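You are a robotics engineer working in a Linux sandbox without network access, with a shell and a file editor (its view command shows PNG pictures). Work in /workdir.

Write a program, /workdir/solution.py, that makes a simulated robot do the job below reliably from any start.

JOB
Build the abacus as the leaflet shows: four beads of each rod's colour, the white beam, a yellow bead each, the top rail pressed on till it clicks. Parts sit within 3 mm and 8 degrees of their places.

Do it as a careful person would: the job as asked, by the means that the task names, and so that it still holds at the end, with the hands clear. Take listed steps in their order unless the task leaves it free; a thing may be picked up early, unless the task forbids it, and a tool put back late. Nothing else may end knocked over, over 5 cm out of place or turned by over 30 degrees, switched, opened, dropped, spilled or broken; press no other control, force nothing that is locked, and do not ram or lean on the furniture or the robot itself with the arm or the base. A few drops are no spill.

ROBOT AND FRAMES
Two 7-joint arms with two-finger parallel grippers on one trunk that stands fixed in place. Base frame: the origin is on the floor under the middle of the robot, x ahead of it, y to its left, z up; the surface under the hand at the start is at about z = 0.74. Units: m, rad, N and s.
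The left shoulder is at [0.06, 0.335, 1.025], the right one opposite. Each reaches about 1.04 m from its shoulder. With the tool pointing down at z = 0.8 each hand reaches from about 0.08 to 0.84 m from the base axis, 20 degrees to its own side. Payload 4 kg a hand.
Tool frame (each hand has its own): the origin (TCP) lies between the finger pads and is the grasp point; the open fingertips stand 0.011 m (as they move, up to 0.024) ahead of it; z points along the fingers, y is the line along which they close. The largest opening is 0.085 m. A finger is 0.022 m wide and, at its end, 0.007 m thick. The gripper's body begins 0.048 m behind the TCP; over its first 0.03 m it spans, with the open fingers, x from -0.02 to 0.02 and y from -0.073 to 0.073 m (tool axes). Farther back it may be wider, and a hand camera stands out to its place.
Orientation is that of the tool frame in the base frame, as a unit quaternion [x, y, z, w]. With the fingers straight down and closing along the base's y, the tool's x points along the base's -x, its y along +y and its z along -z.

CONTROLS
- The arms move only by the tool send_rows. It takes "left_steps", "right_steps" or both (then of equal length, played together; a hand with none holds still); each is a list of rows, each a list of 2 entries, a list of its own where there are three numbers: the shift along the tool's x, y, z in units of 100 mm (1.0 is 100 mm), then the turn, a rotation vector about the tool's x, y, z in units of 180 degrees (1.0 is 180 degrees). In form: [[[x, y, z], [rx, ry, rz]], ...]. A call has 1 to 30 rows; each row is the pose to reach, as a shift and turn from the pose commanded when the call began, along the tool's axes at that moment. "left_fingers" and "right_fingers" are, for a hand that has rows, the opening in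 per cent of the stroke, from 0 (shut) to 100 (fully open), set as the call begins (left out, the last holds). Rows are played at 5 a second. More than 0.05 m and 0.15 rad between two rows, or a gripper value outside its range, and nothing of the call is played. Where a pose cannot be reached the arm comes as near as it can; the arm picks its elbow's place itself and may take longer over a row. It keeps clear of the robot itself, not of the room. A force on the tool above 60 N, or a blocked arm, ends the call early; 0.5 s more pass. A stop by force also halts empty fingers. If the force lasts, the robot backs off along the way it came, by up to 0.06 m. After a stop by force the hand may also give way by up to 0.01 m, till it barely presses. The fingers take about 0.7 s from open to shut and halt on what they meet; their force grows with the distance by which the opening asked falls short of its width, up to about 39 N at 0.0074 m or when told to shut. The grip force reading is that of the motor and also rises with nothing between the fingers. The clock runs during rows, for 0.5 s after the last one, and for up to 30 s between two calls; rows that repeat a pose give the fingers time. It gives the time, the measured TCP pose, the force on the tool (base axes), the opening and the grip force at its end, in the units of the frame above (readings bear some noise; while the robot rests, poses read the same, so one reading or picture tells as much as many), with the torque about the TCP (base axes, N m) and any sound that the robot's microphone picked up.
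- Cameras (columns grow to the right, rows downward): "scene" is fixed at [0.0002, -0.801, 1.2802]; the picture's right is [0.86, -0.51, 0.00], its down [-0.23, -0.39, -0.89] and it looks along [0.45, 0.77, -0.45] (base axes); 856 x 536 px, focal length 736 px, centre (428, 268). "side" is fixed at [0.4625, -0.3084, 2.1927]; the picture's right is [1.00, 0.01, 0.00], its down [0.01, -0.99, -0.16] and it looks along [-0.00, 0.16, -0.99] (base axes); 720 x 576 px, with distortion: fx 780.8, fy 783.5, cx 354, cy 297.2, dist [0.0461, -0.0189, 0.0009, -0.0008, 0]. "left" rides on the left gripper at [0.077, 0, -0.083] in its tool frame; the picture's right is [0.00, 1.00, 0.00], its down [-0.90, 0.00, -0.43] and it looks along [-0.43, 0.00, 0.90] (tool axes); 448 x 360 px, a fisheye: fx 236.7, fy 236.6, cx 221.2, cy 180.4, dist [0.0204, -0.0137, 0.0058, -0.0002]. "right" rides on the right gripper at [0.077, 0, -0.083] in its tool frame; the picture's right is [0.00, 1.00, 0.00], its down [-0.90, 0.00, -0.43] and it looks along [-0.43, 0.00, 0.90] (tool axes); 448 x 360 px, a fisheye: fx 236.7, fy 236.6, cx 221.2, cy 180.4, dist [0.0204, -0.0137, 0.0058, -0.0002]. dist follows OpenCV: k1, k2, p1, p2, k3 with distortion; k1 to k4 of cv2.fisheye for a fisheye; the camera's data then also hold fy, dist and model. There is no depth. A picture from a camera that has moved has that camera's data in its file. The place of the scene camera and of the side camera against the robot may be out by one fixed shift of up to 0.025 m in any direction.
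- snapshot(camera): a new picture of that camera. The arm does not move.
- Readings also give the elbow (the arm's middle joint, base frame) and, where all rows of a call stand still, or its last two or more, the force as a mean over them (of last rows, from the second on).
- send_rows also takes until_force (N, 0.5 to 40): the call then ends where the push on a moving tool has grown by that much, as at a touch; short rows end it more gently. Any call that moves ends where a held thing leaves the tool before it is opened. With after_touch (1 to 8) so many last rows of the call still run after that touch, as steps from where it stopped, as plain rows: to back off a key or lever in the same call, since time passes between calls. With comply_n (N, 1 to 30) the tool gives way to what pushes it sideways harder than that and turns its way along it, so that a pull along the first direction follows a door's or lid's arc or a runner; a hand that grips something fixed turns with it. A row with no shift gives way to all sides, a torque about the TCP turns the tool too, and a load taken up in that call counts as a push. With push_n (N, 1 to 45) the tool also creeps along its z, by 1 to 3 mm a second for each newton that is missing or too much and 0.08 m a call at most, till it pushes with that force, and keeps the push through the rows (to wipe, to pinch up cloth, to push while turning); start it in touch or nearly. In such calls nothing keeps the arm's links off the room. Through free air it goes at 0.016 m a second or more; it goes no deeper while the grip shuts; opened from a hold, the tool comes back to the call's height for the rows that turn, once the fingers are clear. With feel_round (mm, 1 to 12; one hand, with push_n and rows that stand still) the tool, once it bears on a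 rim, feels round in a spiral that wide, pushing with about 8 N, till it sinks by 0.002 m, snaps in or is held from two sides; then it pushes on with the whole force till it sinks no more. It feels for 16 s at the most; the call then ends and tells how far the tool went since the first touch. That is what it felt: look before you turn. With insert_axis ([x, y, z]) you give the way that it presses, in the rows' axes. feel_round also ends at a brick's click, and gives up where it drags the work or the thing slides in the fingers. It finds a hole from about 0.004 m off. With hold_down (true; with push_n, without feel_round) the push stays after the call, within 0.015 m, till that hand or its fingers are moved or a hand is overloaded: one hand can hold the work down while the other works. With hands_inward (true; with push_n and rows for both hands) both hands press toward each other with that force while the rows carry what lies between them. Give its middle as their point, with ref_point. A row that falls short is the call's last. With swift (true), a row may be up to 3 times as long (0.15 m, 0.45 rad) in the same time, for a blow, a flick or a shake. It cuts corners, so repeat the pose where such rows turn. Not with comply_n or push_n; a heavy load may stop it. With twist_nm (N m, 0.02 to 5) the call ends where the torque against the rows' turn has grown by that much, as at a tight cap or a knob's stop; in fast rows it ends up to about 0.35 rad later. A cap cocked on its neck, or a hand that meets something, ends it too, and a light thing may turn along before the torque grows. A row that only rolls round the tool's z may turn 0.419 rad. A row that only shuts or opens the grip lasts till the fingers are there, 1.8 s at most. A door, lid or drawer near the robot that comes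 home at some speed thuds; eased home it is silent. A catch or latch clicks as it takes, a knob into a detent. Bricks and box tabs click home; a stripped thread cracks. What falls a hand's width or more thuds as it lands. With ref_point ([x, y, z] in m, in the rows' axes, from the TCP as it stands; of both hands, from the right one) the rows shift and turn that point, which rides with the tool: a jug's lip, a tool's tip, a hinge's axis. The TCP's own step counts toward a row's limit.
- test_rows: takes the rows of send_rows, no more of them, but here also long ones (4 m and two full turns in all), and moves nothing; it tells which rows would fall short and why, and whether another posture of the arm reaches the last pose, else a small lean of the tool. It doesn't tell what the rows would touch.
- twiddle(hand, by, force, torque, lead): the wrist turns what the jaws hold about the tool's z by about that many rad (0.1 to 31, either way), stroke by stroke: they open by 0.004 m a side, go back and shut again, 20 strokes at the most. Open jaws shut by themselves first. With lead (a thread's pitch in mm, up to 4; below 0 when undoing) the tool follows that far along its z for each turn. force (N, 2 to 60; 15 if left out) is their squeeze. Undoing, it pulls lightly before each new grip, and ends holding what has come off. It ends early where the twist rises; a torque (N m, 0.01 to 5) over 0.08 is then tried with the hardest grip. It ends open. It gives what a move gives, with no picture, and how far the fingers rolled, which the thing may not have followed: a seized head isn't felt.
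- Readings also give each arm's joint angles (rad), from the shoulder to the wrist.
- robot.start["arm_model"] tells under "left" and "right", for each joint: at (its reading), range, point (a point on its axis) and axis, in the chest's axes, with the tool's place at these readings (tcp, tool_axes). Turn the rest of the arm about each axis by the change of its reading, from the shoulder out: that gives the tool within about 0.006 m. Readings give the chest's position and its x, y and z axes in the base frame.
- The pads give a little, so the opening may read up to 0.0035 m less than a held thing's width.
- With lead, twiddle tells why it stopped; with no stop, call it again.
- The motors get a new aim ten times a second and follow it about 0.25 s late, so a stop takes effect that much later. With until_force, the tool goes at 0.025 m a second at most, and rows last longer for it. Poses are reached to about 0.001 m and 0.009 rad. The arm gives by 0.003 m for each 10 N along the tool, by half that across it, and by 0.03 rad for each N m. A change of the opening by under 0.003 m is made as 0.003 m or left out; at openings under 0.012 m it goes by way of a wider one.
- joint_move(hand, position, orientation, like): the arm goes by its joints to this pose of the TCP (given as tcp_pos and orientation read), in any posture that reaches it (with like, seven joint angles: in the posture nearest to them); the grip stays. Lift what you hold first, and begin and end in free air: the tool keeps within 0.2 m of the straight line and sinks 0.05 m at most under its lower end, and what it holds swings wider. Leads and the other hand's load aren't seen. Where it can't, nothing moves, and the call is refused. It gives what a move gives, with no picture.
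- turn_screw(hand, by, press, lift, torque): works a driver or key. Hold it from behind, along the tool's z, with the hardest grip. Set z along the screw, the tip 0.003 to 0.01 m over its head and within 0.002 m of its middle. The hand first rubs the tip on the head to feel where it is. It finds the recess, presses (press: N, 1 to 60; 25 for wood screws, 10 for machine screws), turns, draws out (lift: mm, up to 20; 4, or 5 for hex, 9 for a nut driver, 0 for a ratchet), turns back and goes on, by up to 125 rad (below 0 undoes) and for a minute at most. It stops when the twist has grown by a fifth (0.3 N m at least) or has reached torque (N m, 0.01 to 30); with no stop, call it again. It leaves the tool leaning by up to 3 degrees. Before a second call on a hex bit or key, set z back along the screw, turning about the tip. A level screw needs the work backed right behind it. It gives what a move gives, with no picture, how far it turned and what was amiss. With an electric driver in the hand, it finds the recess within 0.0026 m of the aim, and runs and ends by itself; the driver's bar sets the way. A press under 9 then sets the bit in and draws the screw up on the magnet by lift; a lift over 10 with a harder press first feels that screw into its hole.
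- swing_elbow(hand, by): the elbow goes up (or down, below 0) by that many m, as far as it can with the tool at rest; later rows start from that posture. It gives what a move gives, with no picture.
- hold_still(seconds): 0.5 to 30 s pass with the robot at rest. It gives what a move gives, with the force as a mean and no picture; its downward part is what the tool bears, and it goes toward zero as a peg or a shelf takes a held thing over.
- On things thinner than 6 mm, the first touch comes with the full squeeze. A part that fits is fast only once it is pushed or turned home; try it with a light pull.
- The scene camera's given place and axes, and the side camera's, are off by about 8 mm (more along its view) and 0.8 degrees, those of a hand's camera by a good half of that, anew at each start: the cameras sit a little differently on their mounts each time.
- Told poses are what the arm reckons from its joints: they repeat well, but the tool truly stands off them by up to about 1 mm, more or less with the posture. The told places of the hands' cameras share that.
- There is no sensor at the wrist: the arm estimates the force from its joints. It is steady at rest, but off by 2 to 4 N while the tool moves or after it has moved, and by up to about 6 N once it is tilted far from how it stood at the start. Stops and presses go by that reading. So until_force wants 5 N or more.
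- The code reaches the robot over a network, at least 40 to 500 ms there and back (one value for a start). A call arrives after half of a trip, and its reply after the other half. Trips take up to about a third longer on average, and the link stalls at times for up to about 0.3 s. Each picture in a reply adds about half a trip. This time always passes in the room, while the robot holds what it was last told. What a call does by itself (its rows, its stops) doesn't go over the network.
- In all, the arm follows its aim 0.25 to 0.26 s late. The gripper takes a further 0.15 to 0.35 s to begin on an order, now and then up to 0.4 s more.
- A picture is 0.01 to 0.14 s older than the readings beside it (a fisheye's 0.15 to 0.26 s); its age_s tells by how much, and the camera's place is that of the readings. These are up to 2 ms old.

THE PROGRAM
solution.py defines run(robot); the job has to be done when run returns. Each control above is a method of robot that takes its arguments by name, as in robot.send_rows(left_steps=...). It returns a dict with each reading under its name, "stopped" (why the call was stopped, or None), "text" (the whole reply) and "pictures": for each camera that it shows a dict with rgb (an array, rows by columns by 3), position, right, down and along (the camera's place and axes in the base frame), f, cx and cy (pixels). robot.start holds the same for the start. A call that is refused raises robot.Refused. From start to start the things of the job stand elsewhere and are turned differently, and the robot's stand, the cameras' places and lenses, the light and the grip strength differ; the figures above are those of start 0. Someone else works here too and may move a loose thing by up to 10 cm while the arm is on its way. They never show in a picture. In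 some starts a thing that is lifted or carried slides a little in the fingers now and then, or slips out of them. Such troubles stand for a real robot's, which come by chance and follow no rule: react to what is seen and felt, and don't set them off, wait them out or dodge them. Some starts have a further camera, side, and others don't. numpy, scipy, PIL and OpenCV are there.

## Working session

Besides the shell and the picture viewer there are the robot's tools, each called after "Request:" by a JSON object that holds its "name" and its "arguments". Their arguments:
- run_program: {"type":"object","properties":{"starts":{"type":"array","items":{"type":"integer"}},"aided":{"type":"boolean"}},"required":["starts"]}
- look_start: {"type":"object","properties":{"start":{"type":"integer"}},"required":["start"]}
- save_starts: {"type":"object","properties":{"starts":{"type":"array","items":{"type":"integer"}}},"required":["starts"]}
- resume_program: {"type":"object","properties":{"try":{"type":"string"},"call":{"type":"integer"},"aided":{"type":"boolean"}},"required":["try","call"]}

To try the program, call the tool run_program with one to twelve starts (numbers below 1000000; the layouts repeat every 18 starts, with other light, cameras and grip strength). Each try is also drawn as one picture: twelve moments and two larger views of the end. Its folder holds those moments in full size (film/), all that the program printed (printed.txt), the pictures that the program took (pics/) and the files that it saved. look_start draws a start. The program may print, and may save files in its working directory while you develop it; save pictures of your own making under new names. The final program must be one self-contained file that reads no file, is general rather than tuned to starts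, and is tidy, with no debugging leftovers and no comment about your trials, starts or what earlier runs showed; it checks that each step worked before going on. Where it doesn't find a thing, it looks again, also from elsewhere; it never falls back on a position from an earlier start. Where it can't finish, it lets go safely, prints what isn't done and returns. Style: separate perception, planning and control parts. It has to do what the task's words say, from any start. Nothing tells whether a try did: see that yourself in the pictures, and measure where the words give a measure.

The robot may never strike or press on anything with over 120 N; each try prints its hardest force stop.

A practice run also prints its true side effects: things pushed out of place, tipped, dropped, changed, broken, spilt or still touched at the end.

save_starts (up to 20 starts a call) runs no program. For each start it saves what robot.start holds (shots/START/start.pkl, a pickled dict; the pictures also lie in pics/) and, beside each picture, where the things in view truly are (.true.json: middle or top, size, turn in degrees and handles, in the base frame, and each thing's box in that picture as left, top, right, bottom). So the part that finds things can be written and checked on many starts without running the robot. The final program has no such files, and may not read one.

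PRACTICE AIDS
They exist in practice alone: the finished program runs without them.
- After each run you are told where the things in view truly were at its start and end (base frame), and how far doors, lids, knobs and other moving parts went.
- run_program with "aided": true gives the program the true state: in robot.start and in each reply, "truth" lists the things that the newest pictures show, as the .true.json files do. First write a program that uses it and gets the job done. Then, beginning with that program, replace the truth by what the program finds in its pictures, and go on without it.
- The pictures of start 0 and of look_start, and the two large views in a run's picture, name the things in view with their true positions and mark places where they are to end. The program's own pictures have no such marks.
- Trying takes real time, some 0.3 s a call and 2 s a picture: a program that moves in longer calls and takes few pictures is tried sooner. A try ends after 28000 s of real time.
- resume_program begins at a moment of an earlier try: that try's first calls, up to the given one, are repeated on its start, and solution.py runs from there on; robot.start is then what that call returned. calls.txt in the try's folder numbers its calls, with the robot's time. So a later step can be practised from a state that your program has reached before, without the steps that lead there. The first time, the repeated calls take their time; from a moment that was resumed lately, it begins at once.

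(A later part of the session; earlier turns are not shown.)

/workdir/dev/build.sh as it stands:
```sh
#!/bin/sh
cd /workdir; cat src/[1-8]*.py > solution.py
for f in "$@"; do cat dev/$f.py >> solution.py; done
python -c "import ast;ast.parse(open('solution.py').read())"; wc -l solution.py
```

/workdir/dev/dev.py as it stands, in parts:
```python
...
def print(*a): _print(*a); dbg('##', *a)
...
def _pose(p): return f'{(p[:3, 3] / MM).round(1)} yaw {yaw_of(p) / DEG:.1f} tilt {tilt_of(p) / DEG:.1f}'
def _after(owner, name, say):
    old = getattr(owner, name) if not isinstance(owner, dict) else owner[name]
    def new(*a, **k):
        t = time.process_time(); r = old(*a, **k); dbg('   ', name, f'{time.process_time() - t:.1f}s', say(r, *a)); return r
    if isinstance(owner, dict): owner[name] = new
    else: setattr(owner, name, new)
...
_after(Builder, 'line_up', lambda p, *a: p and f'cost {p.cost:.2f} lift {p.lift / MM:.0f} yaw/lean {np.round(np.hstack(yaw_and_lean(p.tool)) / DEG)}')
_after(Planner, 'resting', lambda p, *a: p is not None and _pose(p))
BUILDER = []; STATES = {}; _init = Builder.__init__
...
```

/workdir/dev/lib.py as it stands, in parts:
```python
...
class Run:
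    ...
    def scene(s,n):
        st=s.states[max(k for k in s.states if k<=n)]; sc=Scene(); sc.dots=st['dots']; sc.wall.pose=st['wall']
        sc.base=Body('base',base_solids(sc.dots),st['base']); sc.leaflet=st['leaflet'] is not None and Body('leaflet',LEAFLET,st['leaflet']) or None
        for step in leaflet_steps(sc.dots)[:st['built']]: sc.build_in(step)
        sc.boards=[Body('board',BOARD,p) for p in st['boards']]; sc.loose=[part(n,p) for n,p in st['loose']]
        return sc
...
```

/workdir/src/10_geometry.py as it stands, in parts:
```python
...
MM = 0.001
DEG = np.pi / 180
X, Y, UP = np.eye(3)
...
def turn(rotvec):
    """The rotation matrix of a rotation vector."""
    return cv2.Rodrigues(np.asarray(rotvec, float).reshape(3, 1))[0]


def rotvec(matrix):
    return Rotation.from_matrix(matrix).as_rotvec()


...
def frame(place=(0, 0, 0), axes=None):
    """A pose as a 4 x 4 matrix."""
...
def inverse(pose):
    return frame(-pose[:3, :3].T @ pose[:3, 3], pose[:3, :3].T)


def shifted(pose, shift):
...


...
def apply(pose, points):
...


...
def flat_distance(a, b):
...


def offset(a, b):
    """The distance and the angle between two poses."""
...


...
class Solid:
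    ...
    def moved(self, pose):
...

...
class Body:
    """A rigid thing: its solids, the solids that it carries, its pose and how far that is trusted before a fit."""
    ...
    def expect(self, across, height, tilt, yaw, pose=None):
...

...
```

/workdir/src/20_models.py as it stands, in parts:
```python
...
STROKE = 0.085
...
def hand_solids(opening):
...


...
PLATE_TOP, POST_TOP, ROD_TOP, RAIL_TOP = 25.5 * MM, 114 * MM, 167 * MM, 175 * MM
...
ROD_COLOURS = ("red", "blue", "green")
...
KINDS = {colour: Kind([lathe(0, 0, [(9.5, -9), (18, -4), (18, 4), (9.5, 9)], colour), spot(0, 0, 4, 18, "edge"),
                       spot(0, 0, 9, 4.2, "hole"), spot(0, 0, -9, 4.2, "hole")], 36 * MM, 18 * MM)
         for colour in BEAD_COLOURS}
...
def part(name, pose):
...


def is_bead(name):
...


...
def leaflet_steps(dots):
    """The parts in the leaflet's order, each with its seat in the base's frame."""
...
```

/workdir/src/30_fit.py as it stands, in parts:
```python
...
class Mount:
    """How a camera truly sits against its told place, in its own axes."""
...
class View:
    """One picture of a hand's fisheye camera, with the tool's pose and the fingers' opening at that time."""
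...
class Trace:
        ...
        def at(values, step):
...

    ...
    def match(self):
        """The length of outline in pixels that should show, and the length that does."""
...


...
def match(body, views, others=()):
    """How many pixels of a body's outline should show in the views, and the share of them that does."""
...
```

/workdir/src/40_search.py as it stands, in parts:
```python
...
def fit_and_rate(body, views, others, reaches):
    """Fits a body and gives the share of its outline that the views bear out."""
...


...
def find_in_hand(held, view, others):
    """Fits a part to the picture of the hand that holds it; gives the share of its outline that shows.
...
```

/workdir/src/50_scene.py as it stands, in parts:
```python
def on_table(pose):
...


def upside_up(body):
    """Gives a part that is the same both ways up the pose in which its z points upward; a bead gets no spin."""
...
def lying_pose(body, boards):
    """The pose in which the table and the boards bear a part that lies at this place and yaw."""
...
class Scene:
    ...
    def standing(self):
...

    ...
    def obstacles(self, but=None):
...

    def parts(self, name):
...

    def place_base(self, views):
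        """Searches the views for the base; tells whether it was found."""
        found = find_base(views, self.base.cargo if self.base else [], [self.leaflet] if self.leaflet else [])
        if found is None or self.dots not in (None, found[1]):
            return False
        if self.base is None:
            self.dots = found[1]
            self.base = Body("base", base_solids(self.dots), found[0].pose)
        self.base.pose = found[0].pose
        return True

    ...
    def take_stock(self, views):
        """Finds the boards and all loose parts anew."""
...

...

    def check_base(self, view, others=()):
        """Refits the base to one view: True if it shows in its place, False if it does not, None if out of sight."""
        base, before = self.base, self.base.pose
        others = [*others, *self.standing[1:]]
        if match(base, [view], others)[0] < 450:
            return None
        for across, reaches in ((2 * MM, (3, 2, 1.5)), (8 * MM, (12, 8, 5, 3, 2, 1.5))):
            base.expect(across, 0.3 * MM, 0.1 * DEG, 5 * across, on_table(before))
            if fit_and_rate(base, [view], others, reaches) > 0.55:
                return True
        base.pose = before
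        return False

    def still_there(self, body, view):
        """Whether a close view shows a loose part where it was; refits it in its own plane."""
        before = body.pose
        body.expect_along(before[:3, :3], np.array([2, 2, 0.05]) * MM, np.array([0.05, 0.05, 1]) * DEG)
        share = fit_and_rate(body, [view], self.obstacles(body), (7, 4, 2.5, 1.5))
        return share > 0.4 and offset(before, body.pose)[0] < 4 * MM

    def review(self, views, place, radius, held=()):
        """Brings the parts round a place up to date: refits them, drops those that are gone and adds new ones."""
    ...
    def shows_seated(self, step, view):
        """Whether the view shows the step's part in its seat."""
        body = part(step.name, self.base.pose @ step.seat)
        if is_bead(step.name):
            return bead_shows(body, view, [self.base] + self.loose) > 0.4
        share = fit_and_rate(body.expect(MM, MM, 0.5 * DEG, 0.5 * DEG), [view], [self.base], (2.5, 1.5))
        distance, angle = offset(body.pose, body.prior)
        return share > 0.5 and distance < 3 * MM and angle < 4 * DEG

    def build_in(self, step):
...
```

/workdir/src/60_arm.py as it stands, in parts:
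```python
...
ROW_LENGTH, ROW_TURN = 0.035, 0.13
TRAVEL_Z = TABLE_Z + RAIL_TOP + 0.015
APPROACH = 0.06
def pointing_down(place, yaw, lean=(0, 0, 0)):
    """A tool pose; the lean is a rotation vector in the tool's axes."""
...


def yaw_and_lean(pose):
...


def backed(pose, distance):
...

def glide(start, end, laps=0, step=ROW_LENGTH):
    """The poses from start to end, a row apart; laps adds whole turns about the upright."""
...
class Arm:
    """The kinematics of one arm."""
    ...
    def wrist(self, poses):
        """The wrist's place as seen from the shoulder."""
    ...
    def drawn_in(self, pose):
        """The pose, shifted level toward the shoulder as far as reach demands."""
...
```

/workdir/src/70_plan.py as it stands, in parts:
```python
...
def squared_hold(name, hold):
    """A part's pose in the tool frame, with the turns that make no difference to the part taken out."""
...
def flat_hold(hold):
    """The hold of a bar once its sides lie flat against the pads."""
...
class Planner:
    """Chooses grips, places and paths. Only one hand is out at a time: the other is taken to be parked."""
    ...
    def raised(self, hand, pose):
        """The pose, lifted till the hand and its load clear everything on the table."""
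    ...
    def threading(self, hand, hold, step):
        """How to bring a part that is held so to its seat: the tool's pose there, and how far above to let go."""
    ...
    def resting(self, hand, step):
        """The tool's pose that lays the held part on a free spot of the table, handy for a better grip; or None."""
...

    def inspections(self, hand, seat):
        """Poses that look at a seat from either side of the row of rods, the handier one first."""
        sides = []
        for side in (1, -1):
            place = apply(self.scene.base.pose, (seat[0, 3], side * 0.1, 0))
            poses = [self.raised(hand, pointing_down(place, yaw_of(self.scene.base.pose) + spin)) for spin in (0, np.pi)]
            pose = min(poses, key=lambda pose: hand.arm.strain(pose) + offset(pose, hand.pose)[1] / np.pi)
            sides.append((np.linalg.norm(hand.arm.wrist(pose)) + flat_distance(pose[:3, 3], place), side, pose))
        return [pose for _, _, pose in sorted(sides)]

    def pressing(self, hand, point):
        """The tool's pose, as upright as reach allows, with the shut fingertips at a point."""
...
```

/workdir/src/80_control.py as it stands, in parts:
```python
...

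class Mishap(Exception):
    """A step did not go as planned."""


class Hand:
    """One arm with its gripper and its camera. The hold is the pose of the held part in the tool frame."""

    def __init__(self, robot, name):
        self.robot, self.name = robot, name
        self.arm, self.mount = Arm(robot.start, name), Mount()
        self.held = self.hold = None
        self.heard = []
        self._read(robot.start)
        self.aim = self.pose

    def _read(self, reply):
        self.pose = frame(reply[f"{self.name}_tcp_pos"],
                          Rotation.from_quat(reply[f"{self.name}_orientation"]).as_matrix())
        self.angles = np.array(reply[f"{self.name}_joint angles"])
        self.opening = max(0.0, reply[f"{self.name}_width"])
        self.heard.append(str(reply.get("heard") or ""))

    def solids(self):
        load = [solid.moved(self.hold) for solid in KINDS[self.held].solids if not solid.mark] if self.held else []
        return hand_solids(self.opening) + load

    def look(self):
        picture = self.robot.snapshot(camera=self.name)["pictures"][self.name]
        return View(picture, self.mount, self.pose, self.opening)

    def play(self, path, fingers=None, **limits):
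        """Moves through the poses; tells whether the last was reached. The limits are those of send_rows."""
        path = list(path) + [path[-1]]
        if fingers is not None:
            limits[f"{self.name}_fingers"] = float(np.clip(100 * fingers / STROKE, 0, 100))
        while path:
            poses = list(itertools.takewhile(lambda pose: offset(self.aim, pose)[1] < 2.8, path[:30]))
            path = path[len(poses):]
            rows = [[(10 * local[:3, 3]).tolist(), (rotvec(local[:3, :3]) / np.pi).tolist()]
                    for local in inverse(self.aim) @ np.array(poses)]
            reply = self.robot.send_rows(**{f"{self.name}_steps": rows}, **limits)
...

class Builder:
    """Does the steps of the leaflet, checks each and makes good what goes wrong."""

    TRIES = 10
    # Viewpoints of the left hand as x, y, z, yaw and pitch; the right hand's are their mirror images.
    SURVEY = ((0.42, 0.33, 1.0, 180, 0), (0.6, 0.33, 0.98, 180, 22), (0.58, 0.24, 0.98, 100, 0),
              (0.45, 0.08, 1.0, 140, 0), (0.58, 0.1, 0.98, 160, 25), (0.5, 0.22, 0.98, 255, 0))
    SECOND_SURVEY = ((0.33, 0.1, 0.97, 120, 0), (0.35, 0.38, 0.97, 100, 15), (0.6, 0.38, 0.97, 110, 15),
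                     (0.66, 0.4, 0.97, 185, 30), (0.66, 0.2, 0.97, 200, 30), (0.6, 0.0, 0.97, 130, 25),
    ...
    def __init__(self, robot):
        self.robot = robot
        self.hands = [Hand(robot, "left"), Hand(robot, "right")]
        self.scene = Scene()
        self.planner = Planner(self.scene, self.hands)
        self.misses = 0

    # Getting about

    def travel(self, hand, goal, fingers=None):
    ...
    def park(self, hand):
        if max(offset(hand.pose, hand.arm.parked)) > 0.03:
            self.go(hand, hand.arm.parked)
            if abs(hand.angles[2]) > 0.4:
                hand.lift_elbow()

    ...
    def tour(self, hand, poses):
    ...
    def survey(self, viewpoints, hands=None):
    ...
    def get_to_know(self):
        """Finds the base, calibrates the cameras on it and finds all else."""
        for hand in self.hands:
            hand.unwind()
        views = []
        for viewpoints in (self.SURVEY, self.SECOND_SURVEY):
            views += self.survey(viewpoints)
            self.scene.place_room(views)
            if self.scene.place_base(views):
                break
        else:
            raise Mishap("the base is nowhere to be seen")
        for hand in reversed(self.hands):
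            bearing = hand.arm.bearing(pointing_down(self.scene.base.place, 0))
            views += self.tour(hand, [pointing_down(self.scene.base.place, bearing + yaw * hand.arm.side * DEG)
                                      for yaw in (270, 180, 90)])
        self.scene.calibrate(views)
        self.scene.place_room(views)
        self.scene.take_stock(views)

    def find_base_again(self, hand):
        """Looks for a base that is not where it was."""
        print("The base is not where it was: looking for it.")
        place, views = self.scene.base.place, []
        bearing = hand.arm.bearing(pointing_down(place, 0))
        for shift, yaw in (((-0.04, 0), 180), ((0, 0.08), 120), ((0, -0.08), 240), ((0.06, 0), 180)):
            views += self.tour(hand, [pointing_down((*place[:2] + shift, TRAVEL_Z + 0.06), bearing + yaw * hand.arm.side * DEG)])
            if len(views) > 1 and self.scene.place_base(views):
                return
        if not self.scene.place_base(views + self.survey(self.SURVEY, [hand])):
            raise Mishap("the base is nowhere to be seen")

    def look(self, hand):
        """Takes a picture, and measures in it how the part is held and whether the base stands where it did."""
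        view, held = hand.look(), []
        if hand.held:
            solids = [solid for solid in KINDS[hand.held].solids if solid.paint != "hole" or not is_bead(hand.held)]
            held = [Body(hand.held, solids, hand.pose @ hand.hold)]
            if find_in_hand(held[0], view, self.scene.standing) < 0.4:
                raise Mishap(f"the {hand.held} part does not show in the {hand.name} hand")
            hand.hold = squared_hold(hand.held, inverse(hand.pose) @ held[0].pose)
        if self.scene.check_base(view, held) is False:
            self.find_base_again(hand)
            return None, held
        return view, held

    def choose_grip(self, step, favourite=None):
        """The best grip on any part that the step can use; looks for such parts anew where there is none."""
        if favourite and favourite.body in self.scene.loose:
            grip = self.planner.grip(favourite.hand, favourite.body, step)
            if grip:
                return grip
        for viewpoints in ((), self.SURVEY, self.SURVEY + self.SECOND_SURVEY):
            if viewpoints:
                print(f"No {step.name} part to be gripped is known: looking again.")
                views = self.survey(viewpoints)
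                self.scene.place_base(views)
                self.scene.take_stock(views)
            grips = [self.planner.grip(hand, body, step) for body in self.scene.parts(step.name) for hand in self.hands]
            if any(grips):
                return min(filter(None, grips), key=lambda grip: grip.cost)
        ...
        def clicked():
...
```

View /workdir/dev/a.png

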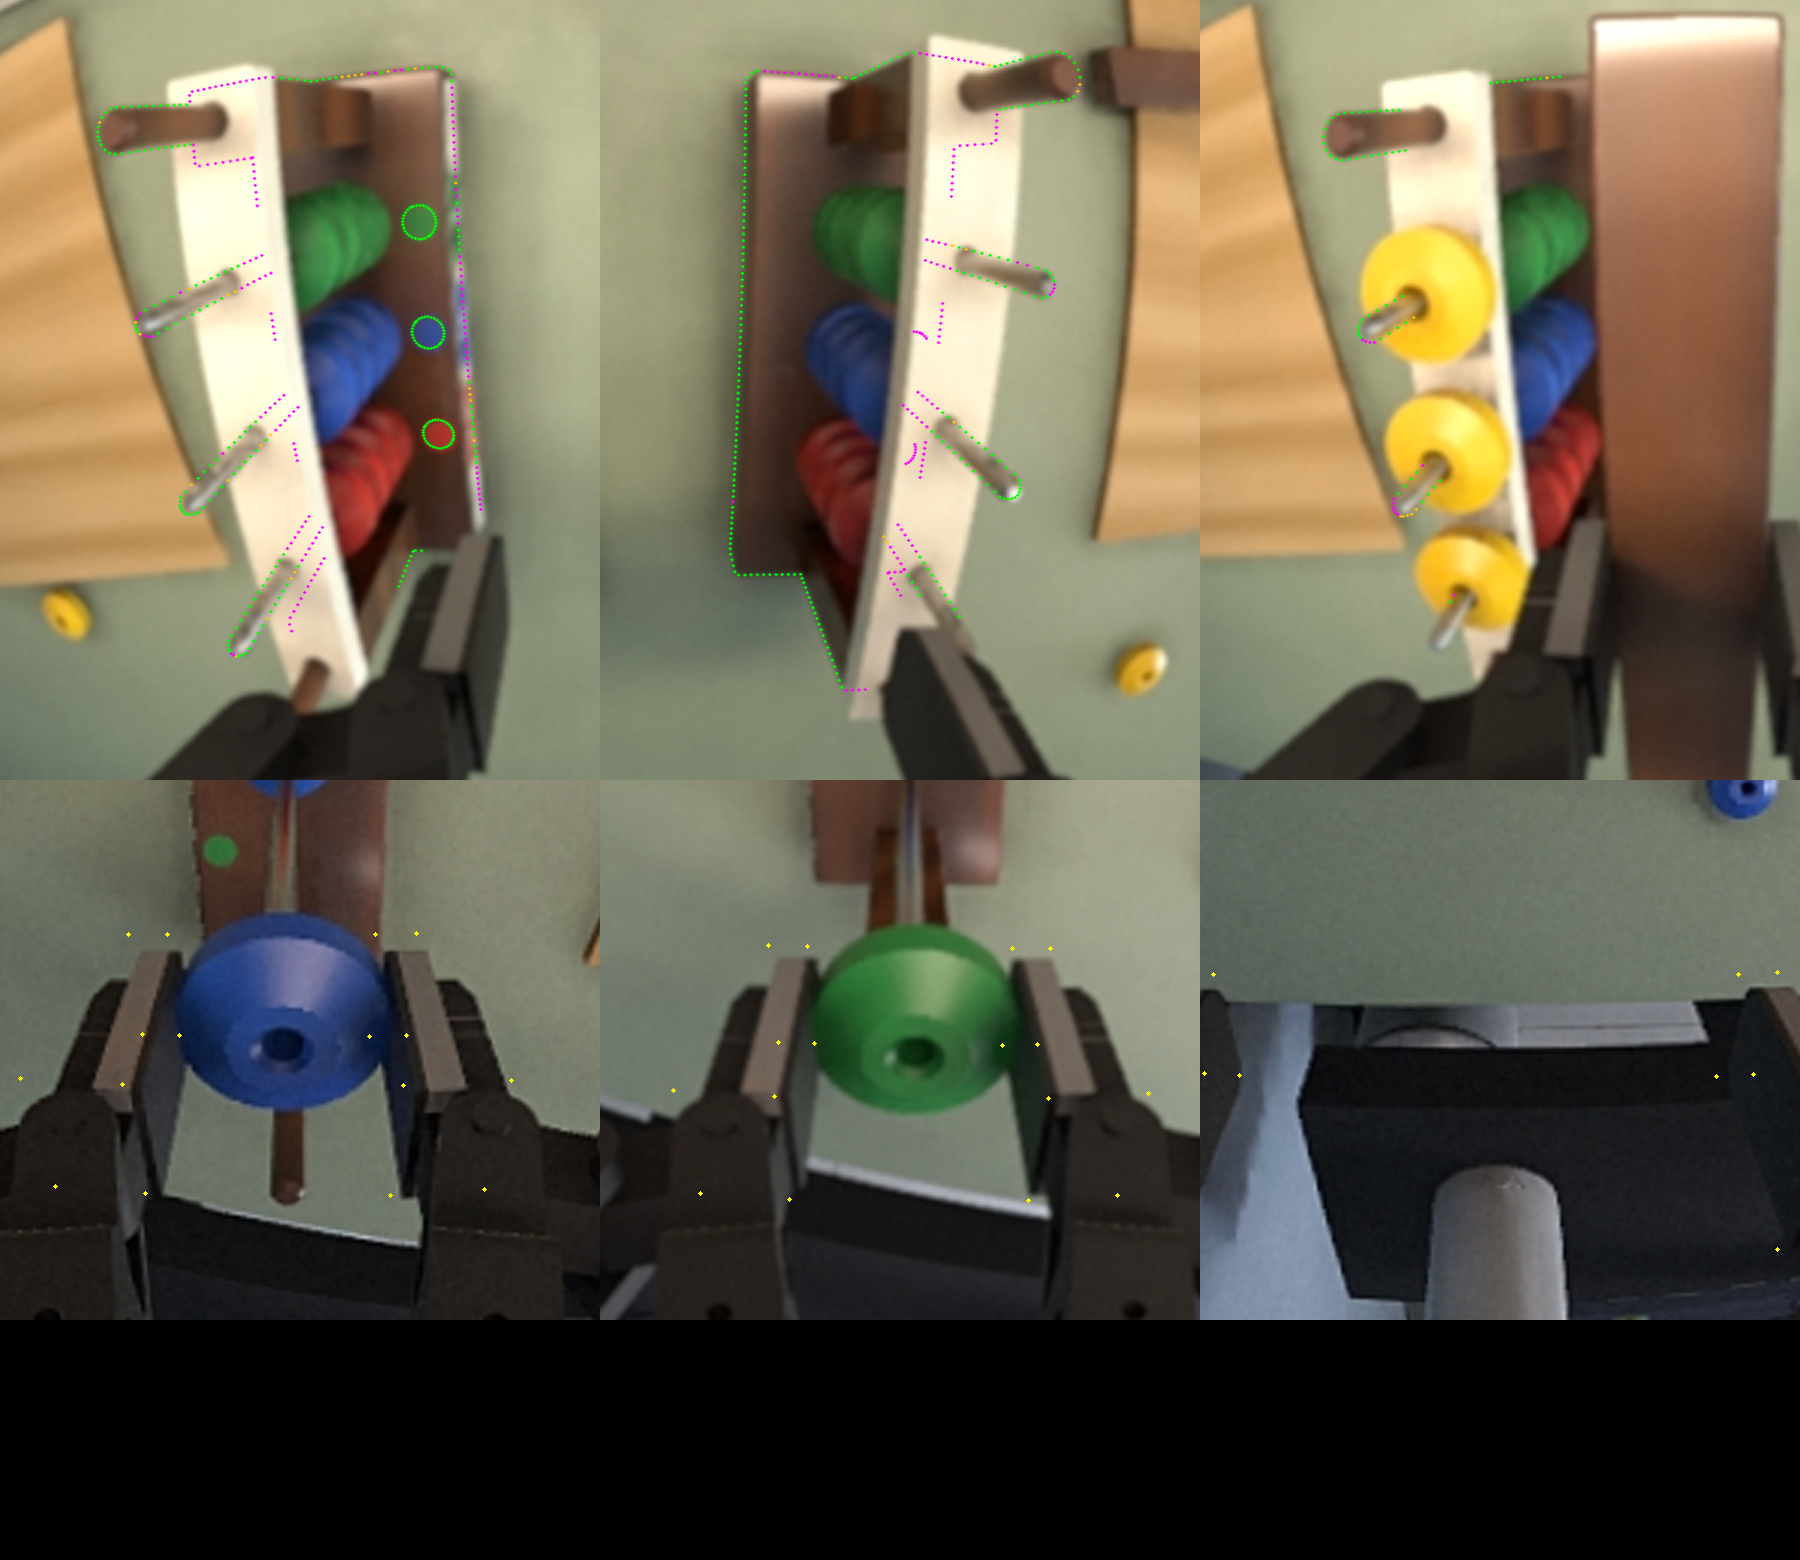

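```bash
cd /workdir && cat > dev/ed.py <<'EOF'
def edit(p, *pairs):
    s=open(p).read()
    for a,b in pairs:
        assert s.count(a)==1,(p,a,s.count(a))
        s=s.replace(a,b)
    open(p,'w').write(s)
def between(p,a,b,new):
    s=open(p).read(); i=s.index(a); j=s.index(b,i) if b else len(s); open(p,'w').write(s[:i]+new+s[j:])
EOF
python - <<'EOF'
exec(open('dev/ed.py').read())
between('src/50_scene.py','    def check_base','    def still_there','''    def check_base(self, view, others=()):
        """Refits the base to one view: True if it shows in its place, False if it does not, None if out of sight."""
        base, before = self.base, self.base.pose
        others = [*others, *self.standing[1:]]
        if match(base, [view], others)[0] < 300:
            return None
        base.expect(2 * MM, 0.3 * MM, 0.1 * DEG, 0.5 * DEG, on_table(before))
        if fit_and_rate(base, [view], others, (3, 2, 1.5)) > 0.5:
            return True
        base.pose = before
        return False

''')
edit('src/50_scene.py',('''        body = part(step.name, self.base.pose @ step.seat)
        if is_bead''','''        body = self.seated(step)
        if is_bead'''),
('''    def place_base(self''','''    def seated(self, step):
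        return part(step.name, self.base.pose @ step.seat)

    def place_base(self'''))
edit('src/70_plan.py',('''    def inspections(self''','''    def lookout(self, hand, step, tool):
        """From where the hand sees both the held part and the rods: above the seat, or with a bar beside it."""
        pose, across = self.raised(hand, tool), self.scene.base.pose[:3, 1]
        if is_bead(step.name):
            return pose
        return hand.arm.drawn_in(shifted(pose, -0.1 * across * np.sign(across @ hand.arm.wrist(pose))))

    def inspections(self'''))
between('src/80_control.py','class Mishap','class Builder','''class Mishap(Exception):
    """Something did not go as planned."""


class Slip(Mishap):
    """The part has left the fingers."""


class Missing(Mishap):
    """A thing is not to be found, or cannot be got at."""


class Hand:
    """One arm with its gripper and its camera. The hold is the pose of the held part in the tool frame."""

    def __init__(self, robot, name):
        self.robot, self.name = robot, name
        self.arm, self.mount = Arm(robot.start, name), Mount()
        self.held = self.hold = None
        self.clicks = 0
        self._read(robot.start)

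    def _read(self, reply):
        self.aim = self.pose = frame(reply[f"{self.name}_tcp_pos"],
                                     Rotation.from_quat(reply[f"{self.name}_orientation"]).as_matrix())
        self.angles = np.array(reply[f"{self.name}_joint angles"])
        self.opening = max(0.0, reply[f"{self.name}_width"])
        self.clicks += any(sound in str(reply.get("heard")) for sound in ("snap", "click"))

    def _call(self, control, **arguments):
        try:
            reply = control(**arguments)
        except self.robot.Refused as refusal:
            raise Mishap(f"the {self.name} arm refuses a move ({refusal})") from refusal
        self._read(reply)
        if self.held and self.opening < KINDS[self.held].height / 2:
            self.held = None
            raise Slip(f"it slipped out of the {self.name} hand")
        return reply

    def solids(self):
        load = [solid.moved(self.hold) for solid in KINDS[self.held].solids if not solid.mark] if self.held else []
        return hand_solids(self.opening) + load

    def look(self):
        picture = self.robot.snapshot(camera=self.name)["pictures"][self.name]
        return View(picture, self.mount, self.pose, self.opening)

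    def play(self, path, fingers=None, **limits):
        """Moves through the poses; tells whether the last was reached. The limits are those of send_rows."""
        path = list(path) + [path[-1]]
        if fingers is not None:
            limits[f"{self.name}_fingers"] = float(np.clip(100 * fingers / STROKE, 0, 100))
        while path:
            poses = list(itertools.takewhile(lambda pose: offset(self.aim, pose)[1] < 2.8, path[:30]))
            path = path[len(poses):]
            rows = [[(10 * local[:3, 3]).tolist(), (rotvec(local[:3, :3]) / np.pi).tolist()]
                    for local in inverse(self.aim) @ np.array(poses)]
            stopped = self._call(self.robot.send_rows, **{f"{self.name}_steps": rows}, **limits)["stopped"]
            if stopped and "as much as was asked" not in stopped:
                raise Mishap(stopped)
            distance, angle = offset(self.pose, poses[-1])
            if stopped or distance > 3.5 * MM or angle > 2 * DEG:
                return False
            halfway = turn(rotvec(self.pose[:3, :3] @ poses[-1][:3, :3].T) / 2) @ poses[-1][:3, :3]
            self.aim = frame((self.pose[:3, 3] + poses[-1][:3, 3]) / 2, halfway)
        return True

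    def move(self, goal, step=ROW_LENGTH, **options):
        return self.play(glide(self.aim, goal, step=step), **options)

    def set_fingers(self, opening):
        self.play([self.aim], opening)

    def let_go(self):
        self.held = None
        self.set_fingers(self.opening + Planner.RELEASE_SLACK)

    def lift_elbow(self):
        self._call(self.robot.swing_elbow, hand=self.name, by=0.25)

    def unwind(self):
        """Brings the arm from any posture into an easy one, with the hand parked."""
        self.lift_elbow()
        parked = self.arm.parked
        self._call(self.robot.joint_move, hand=self.name, position=parked[:3, 3].tolist(), like=Arm.EASY_POSTURE,
                   orientation=Rotation.from_matrix(parked[:3, :3]).as_quat().tolist())


''')
edit('src/80_control.py',('''            if abs(hand.angles[2]) > 0.4:
                hand.lift_elbow()''','''            if abs(hand.angles[2]) > 0.5:
                hand.unwind()'''),
('''        self.misses = 0

    # Getting''','''        self.inspection, self.misses = None, 0

    # Getting'''))
between('src/80_control.py','    def find_base_again',None,'''    def find_base_again(self, hand):
        """Looks for a base that is not where it was."""
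        print("The base does not show where it was: looking for it.")
        place, views = self.scene.base.place * [1, 1, 0] + UP * (TRAVEL_Z + 0.06), []
        bearing = hand.arm.bearing(pointing_down(place, 0))
        for shift, yaw in ((-0.04 * X, 180), (0.08 * Y, 120), (-0.08 * Y, 240), (0.06 * X, 180)):
            views += self.tour(hand, [pointing_down(place + shift, bearing + yaw * hand.arm.side * DEG)])
            if len(views) > 1 and self.scene.place_base(views):
                return
        if not self.scene.place_base(views + self.survey(self.SURVEY, [hand])):
            raise Missing("the base is nowhere to be seen")

    def look(self, hand, screens=()):
        """Takes a picture, and measures in it how the part is held and where the base stands.

        Gives the view, or None if the hand had to go and look for the base, and the held part as a list.
        """
        view, held = hand.look(), []
        if hand.held:
            solids = [solid for solid in KINDS[hand.held].solids if solid.paint != "hole" or not is_bead(hand.held)]
            held = [Body(hand.held, solids, hand.pose @ hand.hold)]
            hand.hold_is_sure = find_in_hand(held[0], view, self.scene.standing) > 0.5
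            if hand.hold_is_sure:
                hand.hold = squared_hold(hand.held, inverse(hand.pose) @ held[0].pose)
        if self.scene.check_base(view, held + list(screens)) is False:
            self.find_base_again(hand)
            return None, held
        return view, held

    def look_round(self, hand, place):
        """Brings the parts round a place up to date."""
        yaw = yaw_and_lean(hand.pose)[0]
        for view in self.tour(hand, [pointing_down((*place[:2], TRAVEL_Z + 0.05), yaw)]):
            self.scene.review([view], place, 0.12)

    def choose_grip(self, step, favourite=None):
        """The best grip on any part that the step can use; looks for such parts anew where there is none."""
        if favourite and favourite.body in self.scene.loose:
            grip = self.planner.grip(favourite.hand, favourite.body, step)
            if grip:
                return grip
        for viewpoints in ((), self.SURVEY, self.SURVEY + self.SECOND_SURVEY):
            if viewpoints:
                print(f"{step.title}: none that a hand can grip is known, looking again.")
                views = self.survey(viewpoints)
                self.scene.place_base(views)
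                self.scene.take_stock(views)
            grips = [self.planner.grip(hand, body, step) for body in self.scene.parts(step.name) for hand in self.hands]
            if any(grips):
                return min(filter(None, grips), key=lambda grip: grip.cost)
        raise Missing("none is found that a hand can grip")

    # Handling

    def home_in(self, step):
        """Brings a hand before a part, looking at it from high up and from close by; gives the grip."""
        grip, views = None, []
        for _ in range(10):
            grip = self.choose_grip(step, grip)
            hand = grip.hand
            before = hand.arm.drawn_in(backed(grip.tool, APPROACH))
            distance, angle = offset(hand.pose, before)
            if views and distance < 0.01 and angle < 10 * DEG:
                return grip
            if not views or flat_distance(hand.pose[:3, 3], before[:3, 3]) > 0.09:
                before, views = self.planner.raised(hand, before), []
            self.travel(hand, before, grip.opening)
            view, _ = self.look(hand)
            views = views[-1:] + [view] if view else []
            if views:
                self.scene.review(views, grip.body.place, 0.1)
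        raise Mishap("it does not stay put")

    def grasp(self, grip):
        """Brings the fingers round the part and shuts them."""
        hand, body = grip.hand, grip.body
        near = backed(grip.tool, APPROACH / 2)
        hand.play(glide(hand.aim, near) + glide(near, grip.tool, step=5 * MM), grip.opening, until_force=9)
        if offset(hand.pose, grip.tool)[0] > 2.5 * MM:
            raise Mishap("the fingers met something on their way to it")
        if not self.scene.still_there(body, hand.look()):
            raise Mishap("it does not show between the fingers")
        hand.set_fingers(0.0)
        excess = hand.opening - KINDS[body.name].width
        if not -4 * MM < excess < 7 * MM:
            hand.set_fingers(grip.opening)
            raise Mishap("the fingers did not close on it as they should")
        hold = squared_hold(body.name, inverse(hand.pose) @ body.pose)
        hand.held, hand.hold = body.name, hold if is_bead(body.name) or excess > 1.2 * MM else flat_hold(hold)
        hand.hold[1, 3] = 0.0

    def pick(self, step):
        """Picks up a part for the step; gives the hand that holds it."""
        for hand in self.hands:
            if abs(hand.angles[2]) > 0.9:
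                self.park(hand)
        grip = self.home_in(step)
        hand, before = grip.hand, grip.hand.aim
        try:
            self.grasp(grip)
        except Mishap:
            self.planner.failed_grips.append(grip.tool)
            hand.move(before)
            self.look_round(hand, grip.body.place)
            raise
        self.scene.loose.remove(grip.body)
        hand.move(hand.arm.drawn_in(shifted(hand.aim, UP * APPROACH)), step=0.015)
        return hand

    def put_down(self, hand, step):
        """Lays the held part on a free spot of the table."""
        for seen in (False, False, False, True):
            tool = self.planner.resting(hand, step)
            if tool is None:
                raise Mishap("there is no free spot to lay it on")
            above = shifted(tool, UP * APPROACH)
            if seen or flat_distance(hand.pose[:3, 3], tool[:3, 3]) < 0.03:
                break
            self.travel(hand, self.planner.raised(hand, above))
            view, held = self.look(hand)
            if view:
                self.scene.review([view], tool[:3, 3], 0.12, held)
        self.travel(hand, shifted(tool, UP * 0.025))
        hand.move(tool, step=2 * MM, until_force=6)
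        body = upside_up(part(step.name, hand.pose @ hand.hold))
        hand.let_go()
        hand.move(above)
        body.pose = lying_pose(body, self.scene.boards)
        self.scene.loose.append(body)

    def line_up(self, hand, step):
        """Carries the part to the rods and measures both there; gives the plan for the rest, or None."""
        measured = False
        for _ in range(6):
            plan = self.planner.threading(hand, hand.hold, step)
            if plan is None:
                return None
            goal = self.planner.lookout(hand, step, plan.tool)
            distance, angle = offset(hand.pose, goal)
            if measured and distance < 0.012 and angle < 6 * DEG:
                return plan if hand.hold_is_sure else None
            self.travel(hand, goal)
            measured = self.look(hand)[0] is not None
        raise Mishap("it does not stay lined up")

    def thread(self, hand, step, plan):
        """Lowers the held part over the rods as far as the hand can go, and lets go of it."""
        tool = shifted(plan.tool, self.scene.base.pose[:3, :2] @ self.NUDGES[self.misses % len(self.NUDGES)] * MM)
        tips = ROD_TOP + KINDS[step.name].height / 2 - step.seat[2, 3]
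        entry, inside, end = (shifted(tool, UP * max(lift, plan.lift)) for lift in (tips + 6 * MM, tips - 8 * MM, 0))
        over = self.planner.raised(hand, tool)
        if offset(hand.pose, over)[0] > 0.02:
            self.travel(hand, over)
        path = glide(hand.aim, entry) + [entry] + glide(entry, inside, step=2 * MM) + glide(inside, end, step=5 * MM)
        if not hand.play(path, until_force=7):
            if hand.pose[2, 3] > tool[2, 3] + tips - 4 * MM:
                self.misses += 1
                hand.move(over)
                raise Mishap("it met the tip of a rod")
            hand.move(shifted(hand.aim, UP * (end[2, 3] - hand.aim[2, 3])), step=2 * MM, until_force=10)
        hand.let_go()
        hand.move(self.planner.raised(hand, hand.aim))

    def press_home(self, hand):
        """Presses on the rail's middle with shut fingers, harder each time, till it has clicked."""
        tool = self.planner.pressing(hand, apply(self.scene.base.pose, UP * RAIL_TOP))
        if tool is None:
            raise Mishap("it is out of reach")
        self.travel(hand, hand.arm.drawn_in(shifted(tool, UP * 0.03)), 0.0)
        touched = not hand.move(shifted(tool, -UP * 0.006), step=2 * MM, until_force=6)
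        if touched and hand.pose[2, 3] < tool[2, 3] + 6 * MM:
            for force in (15, 30, 45):
                hand.play([hand.aim] * 8, push_n=force, insert_axis=(-hand.pose[2, :3]).tolist())
                if hand.clicks:
                    break
        hand.move(shifted(hand.aim, UP * 0.05))

    def is_seated(self, hand, step):
        """Looks at the step's seat, from a second side too if the first does not show the part in it."""
        for pose in self.planner.inspections(hand, step.seat):
            self.travel(hand, pose)
            self.inspection, _ = self.look(hand, [self.scene.seated(step)])
            if self.inspection and self.scene.shows_seated(step, self.inspection):
                return True
        return False

    def deliver(self, step):
        """Takes a part to the step's rods, by way of a better grip if need be; gives the hand if it got there."""
        hand = self.hand = next((hand for hand in self.hands if hand.held), None) or self.pick(step)
        plan = self.line_up(hand, step)
        if plan is None:
            self.put_down(hand, step)
            return False
        hand.clicks = 0
        self.thread(hand, step, plan)
        return True

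    def do_step(self, step):
        """Brings one part to its seat; tells whether it is there."""
        self.misses, delivered = 0, False
        for _ in range(self.TRIES):
            try:
                delivered = delivered or self.deliver(step)
                if delivered:
                    if step.name == "rail":
                        self.press_home(self.hand)
                    delivered = self.is_seated(self.hand, step)
                    if not delivered:
                        raise Mishap("it does not show in its seat")
                    if step.name == "rail" and not self.hand.clicks:
                        raise Mishap("it has not clicked")
                    return True
            except Missing:
                raise
            except Mishap as mishap:
                print(f"{step.title}: {mishap}.")
        return False

    def build(self):
        """Does the steps in their order, as far as it can."""
        self.get_to_know()
        self.steps = leaflet_steps(self.scene.dots)
        while self.steps and self.do_step(self.steps[0]):
            self.scene.build_in(self.steps.pop(0))

    def clear_hands(self):
        """Lays down what is still held and parks the hands."""
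        for hand in sorted(self.hands, key=lambda hand: not hand.held):
            try:
                if hand.held:
                    self.put_down(hand, self.steps[0])
                self.park(hand)
            except Mishap as mishap:
                print(f"The {hand.name} hand stays where it is: {mishap}.")


def run(robot):
    builder = Builder(robot)
    try:
        builder.build()
    except Mishap as mishap:
        print(f"Giving up: {mishap}.")
    builder.clear_hands()
    undone = [step.title for step in builder.steps]
    print("Not done: " + ", ".join(undone) + "." if undone else "The abacus is built.")
''')
edit('src/80_control.py',("        self.held = self.hold = None\n        self.clicks = 0","        self.held, self.hold, self.hold_is_sure = None, None, False\n        self.clicks = 0"),
("        self.inspection, self.misses = None, 0\n","        self.steps = leaflet_steps(ROD_COLOURS)\n        self.hand, self.inspection, self.misses = self.hands[0], None, 0\n"),
('''        else:
            raise Mishap("the base is nowhere to be seen")''','''        else:
            raise Missing("the base is nowhere to be seen")'''))
edit('dev/dev.py',("_after(Planner, 'resting'","_after(Scene, 'still_there', lambda r, s, b, v: f'{r} {_pose(b.pose)} {np.round(match(b, [v], s.obstacles(b)), 2)}')\n_after(Planner, 'resting'"))
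EOF
dev/build.sh dev
```

```text
1785 solution.py
```

Request:
{"name": "run_program", "arguments": {"starts": [0,1,2,4]}}

```text
start 0: the program ran to its end; ended at 733 s after 338 calls; force stops 0; side effects: none; picture: runs/011_start0/film.png
truly, at the start (base frame, m): abacus base middle [0.559, -0.051, 0.824], turned 140.0 degrees; red bead middle [0.713, 0.164, 0.757], turned -18.0 degrees; red bead middle [0.755, 0.323, 0.757], turned 122.0 degrees; red bead middle [0.645, 0.195, 0.757], turned 174.0 degrees; red bead middle [0.57, -0.189, 0.757], turned 75.0 degrees; yellow bead middle [0.648, 0.357, 0.757], turned -90.0 degrees; blue bead middle [0.659, 0.262, 0.757], turned -15.0 degrees; blue bead middle [0.576, 0.164, 0.757], turned -146.0 degrees; blue bead middle [0.316, 0.163, 0.749], turned -53.0 degrees; blue bead middle [0.486, -0.188, 0.757], turned 1.0 degrees; yellow bead middle [0.546, 0.317, 0.757], turned -90.0 degrees; green bead middle [0.582, -0.295, 0.757], turned -90.0 degrees; green bead middle [0.51, 0.185, 0.757], turned 14.0 degrees; green bead middle [0.584, -0.432, 0.754], turned -100.0 degrees; green bead middle [0.373, -0.267, 0.749], turned -116.0 degrees; yellow bead middle [0.309, -0.236, 0.749], turned -106.0 degrees
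truly, at the end (base frame, m): abacus base middle [0.559, -0.051, 0.824], turned 140.0 degrees; red bead middle [0.593, -0.081, 0.811], turned -19.0 degrees; red bead middle [0.594, -0.08, 0.829], turned 126.0 degrees; red bead middle [0.593, -0.081, 0.793], turned 130.0 degrees; red bead middle [0.593, -0.081, 0.775], turned 28.0 degrees; yellow bead middle [0.525, -0.022, 0.875], turned -92.0 degrees; blue bead middle [0.56, -0.052, 0.793], turned -65.0 degrees; blue bead middle [0.56, -0.051, 0.829], turned -140.0 degrees; blue bead middle [0.56, -0.051, 0.811], turned -49.0 degrees; blue bead middle [0.56, -0.051, 0.775], turned -30.0 degrees; yellow bead middle [0.559, -0.051, 0.875], turned -130.0 degrees; green bead middle [0.525, -0.022, 0.793], turned -114.0 degrees; green bead middle [0.525, -0.022, 0.775], turned 12.0 degrees; green bead middle [0.525, -0.022, 0.829], turned -45.0 degrees; green bead middle [0.525, -0.022, 0.811], turned -91.0 degrees; yellow bead middle [0.594, -0.08, 0.875], turned -116.0 degrees
red bead 3: it does not stay lined up.
The abacus is built.

start 1: the program ran to its end; ended at 721 s after 355 calls; force stops 0; side effects: none; picture: runs/011_start1/film.png
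truly, at the start (base frame, m): abacus base middle [0.57, -0.036, 0.824], turned -148.0 degrees; red bead middle [0.674, 0.157, 0.757], turned 1.0 degrees; red bead middle [0.805, 0.219, 0.757], turned 81.0 degrees; red bead middle [0.811, 0.289, 0.757], turned 55.0 degrees; red bead middle [0.615, -0.186, 0.757], turned 90.0 degrees; yellow bead middle [0.786, 0.374, 0.753], turned -12.0 degrees; blue bead middle [0.628, 0.258, 0.757], turned 162.0 degrees; blue bead middle [0.788, 0.12, 0.757], turned -77.0 degrees; blue bead middle [0.417, 0.207, 0.749], turned 100.0 degrees; blue bead middle [0.565, -0.413, 0.757], turned 140.0 degrees; yellow bead middle [0.529, 0.338, 0.757], turned 71.0 degrees; green bead middle [0.613, -0.268, 0.757], turned 145.0 degrees; green bead middle [0.531, 0.164, 0.757], turned 36.0 degrees; green bead middle [0.643, -0.436, 0.752], turned -123.0 degrees; green bead middle [0.482, -0.255, 0.749], turned 74.0 degrees; yellow bead middle [0.451, -0.393, 0.749], turned 42.0 degrees
truly, at the end (base frame, m): abacus base middle [0.57, -0.036, 0.824], turned -148.0 degrees; red bead middle [0.608, -0.012, 0.793], turned 36.0 degrees; red bead middle [0.608, -0.012, 0.829], turned 100.0 degrees; red bead middle [0.608, -0.012, 0.811], turned 69.0 degrees; red bead middle [0.608, -0.012, 0.775], turned 125.0 degrees; yellow bead middle [0.532, -0.06, 0.875], turned -57.0 degrees; blue bead middle [0.57, -0.036, 0.793], turned -170.0 degrees; blue bead middle [0.57, -0.036, 0.829], turned -59.0 degrees; blue bead middle [0.57, -0.036, 0.811], turned 101.0 degrees; blue bead middle [0.57, -0.036, 0.775], turned 175.0 degrees; yellow bead middle [0.57, -0.035, 0.875], turned 103.0 degrees; green bead middle [0.532, -0.06, 0.775], turned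 157.0 degrees; green bead middle [0.532, -0.059, 0.811], turned 69.0 degrees; green bead middle [0.532, -0.059, 0.829], turned -154.0 degrees; green bead middle [0.532, -0.06, 0.793], turned 74.0 degrees; yellow bead middle [0.608, -0.012, 0.875], turned 44.0 degrees
green bead 4: it slipped out of the right hand.
green bead 4: none that a hand can grip is known, looking again.
The abacus is built.

start 2: the program ran to its end; ended at 682 s after 331 calls; force stops 0; side effects: none; picture: runs/011_start2/film.png
truly, at the start (base frame, m): abacus base middle [0.608, 0.019, 0.824], turned -167.0 degrees; red bead middle [0.76, 0.27, 0.757], turned -160.0 degrees; red bead middle [0.869, 0.354, 0.757], turned -103.0 degrees; red bead middle [0.7, 0.167, 0.757], turned -139.0 degrees; red bead middle [0.697, -0.129, 0.757], turned -154.0 degrees; yellow bead middle [0.748, 0.406, 0.757], turned 145.0 degrees; blue bead middle [0.847, 0.271, 0.757], turned 47.0 degrees; blue bead middle [0.688, 0.273, 0.757], turned 150.0 degrees; blue bead middle [0.618, 0.187, 0.757], turned -18.0 degrees; blue bead middle [0.611, -0.21, 0.757], turned 170.0 degrees; yellow bead middle [0.514, 0.206, 0.749], turned -30.0 degrees; green bead middle [0.686, -0.204, 0.757], turned 67.0 degrees; green bead middle [0.546, 0.284, 0.749], turned 51.0 degrees; green bead middle [0.696, -0.359, 0.757], turned 75.0 degrees; green bead middle [0.491, -0.314, 0.749], turned 121.0 degrees; yellow bead middle [0.532, -0.191, 0.749], turned -87.0 degrees
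truly, at the end (base frame, m): abacus base middle [0.609, 0.019, 0.824], turned -167.0 degrees; red bead middle [0.653, 0.029, 0.793], turned -167.0 degrees; red bead middle [0.653, 0.029, 0.811], turned -98.0 degrees; red bead middle [0.653, 0.029, 0.775], turned -69.0 degrees; red bead middle [0.653, 0.029, 0.829], turned -145.0 degrees; yellow bead middle [0.565, 0.009, 0.875], turned 157.0 degrees; blue bead middle [0.608, 0.019, 0.829], turned 61.0 degrees; blue bead middle [0.608, 0.019, 0.775], turned 157.0 degrees; blue bead middle [0.608, 0.019, 0.793], turned -16.0 degrees; blue bead middle [0.608, 0.019, 0.811], turned -177.0 degrees; yellow bead middle [0.652, 0.029, 0.875], turned -18.0 degrees; green bead middle [0.565, 0.009, 0.793], turned 67.0 degrees; green bead middle [0.565, 0.01, 0.829], turned 66.0 degrees; green bead middle [0.565, 0.009, 0.775], turned 77.0 degrees; green bead middle [0.565, 0.009, 0.811], turned 118.0 degrees; yellow bead middle [0.609, 0.019, 0.875], turned -74.0 degrees
The abacus is built.

start 4: the program ran to its end; ended at 903 s after 435 calls; force stops 0; side effects: none; picture: runs/011_start4/film.png
truly, at the start (base frame, m): abacus base middle [0.561, -0.046, 0.824], turned -178.0 degrees; red bead middle [0.731, 0.106, 0.753], turned -109.0 degrees; red bead middle [0.792, 0.273, 0.757], turned 15.0 degrees; red bead middle [0.651, 0.273, 0.757], turned -11.0 degrees; red bead middle [0.596, -0.166, 0.753], turned -106.0 degrees; yellow bead middle [0.633, 0.334, 0.757], turned 140.0 degrees; blue bead middle [0.666, 0.12, 0.757], turned -19.0 degrees; blue bead middle [0.779, 0.377, 0.752], turned -71.0 degrees; blue bead middle [0.568, 0.312, 0.757], turned -76.0 degrees; blue bead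 middle [0.447, -0.193, 0.749], turned -126.0 degrees; yellow bead middle [0.401, 0.279, 0.749], turned 21.0 degrees; green bead middle [0.632, -0.295, 0.757], turned -90.0 degrees; green bead middle [0.46, 0.197, 0.749], turned 4.0 degrees; green bead middle [0.614, -0.361, 0.757], turned -54.0 degrees; green bead middle [0.376, -0.239, 0.749], turned -93.0 degrees; yellow bead middle [0.549, -0.236, 0.757], turned -44.0 degrees
truly, at the end (base frame, m): abacus base middle [0.561, -0.046, 0.824], turned -178.0 degrees; red bead middle [0.606, -0.045, 0.811], turned -49.0 degrees; red bead middle [0.606, -0.045, 0.793], turned 19.0 degrees; red bead middle [0.606, -0.045, 0.775], turned 74.0 degrees; red bead middle [0.606, -0.045, 0.829], turned 135.0 degrees; yellow bead middle [0.562, -0.046, 0.875], turned 142.0 degrees; blue bead middle [0.561, -0.047, 0.811], turned -21.0 degrees; blue bead middle [0.561, -0.046, 0.829], turned -124.0 degrees; blue bead middle [0.562, -0.046, 0.793], turned -74.0 degrees; blue bead middle [0.562, -0.046, 0.775], turned -124.0 degrees; yellow bead middle [0.516, -0.047, 0.875], turned 22.0 degrees; green bead middle [0.517, -0.048, 0.793], turned -85.0 degrees; green bead middle [0.516, -0.048, 0.829], turned 7.0 degrees; green bead middle [0.517, -0.048, 0.775], turned -52.0 degrees; green bead middle [0.517, -0.047, 0.811], turned -93.0 degrees; yellow bead middle [0.606, -0.045, 0.875], turned -43.0 degrees
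white beam: it slipped out of the right hand.
white beam: none that a hand can grip is known, looking again.
top rail: it slipped out of the right hand.
top rail: none that a hand can grip is known, looking again.
top rail: none that a hand can grip is known, looking again.
Giving up: none is found that a hand can grip.
Not done: top rail.
```

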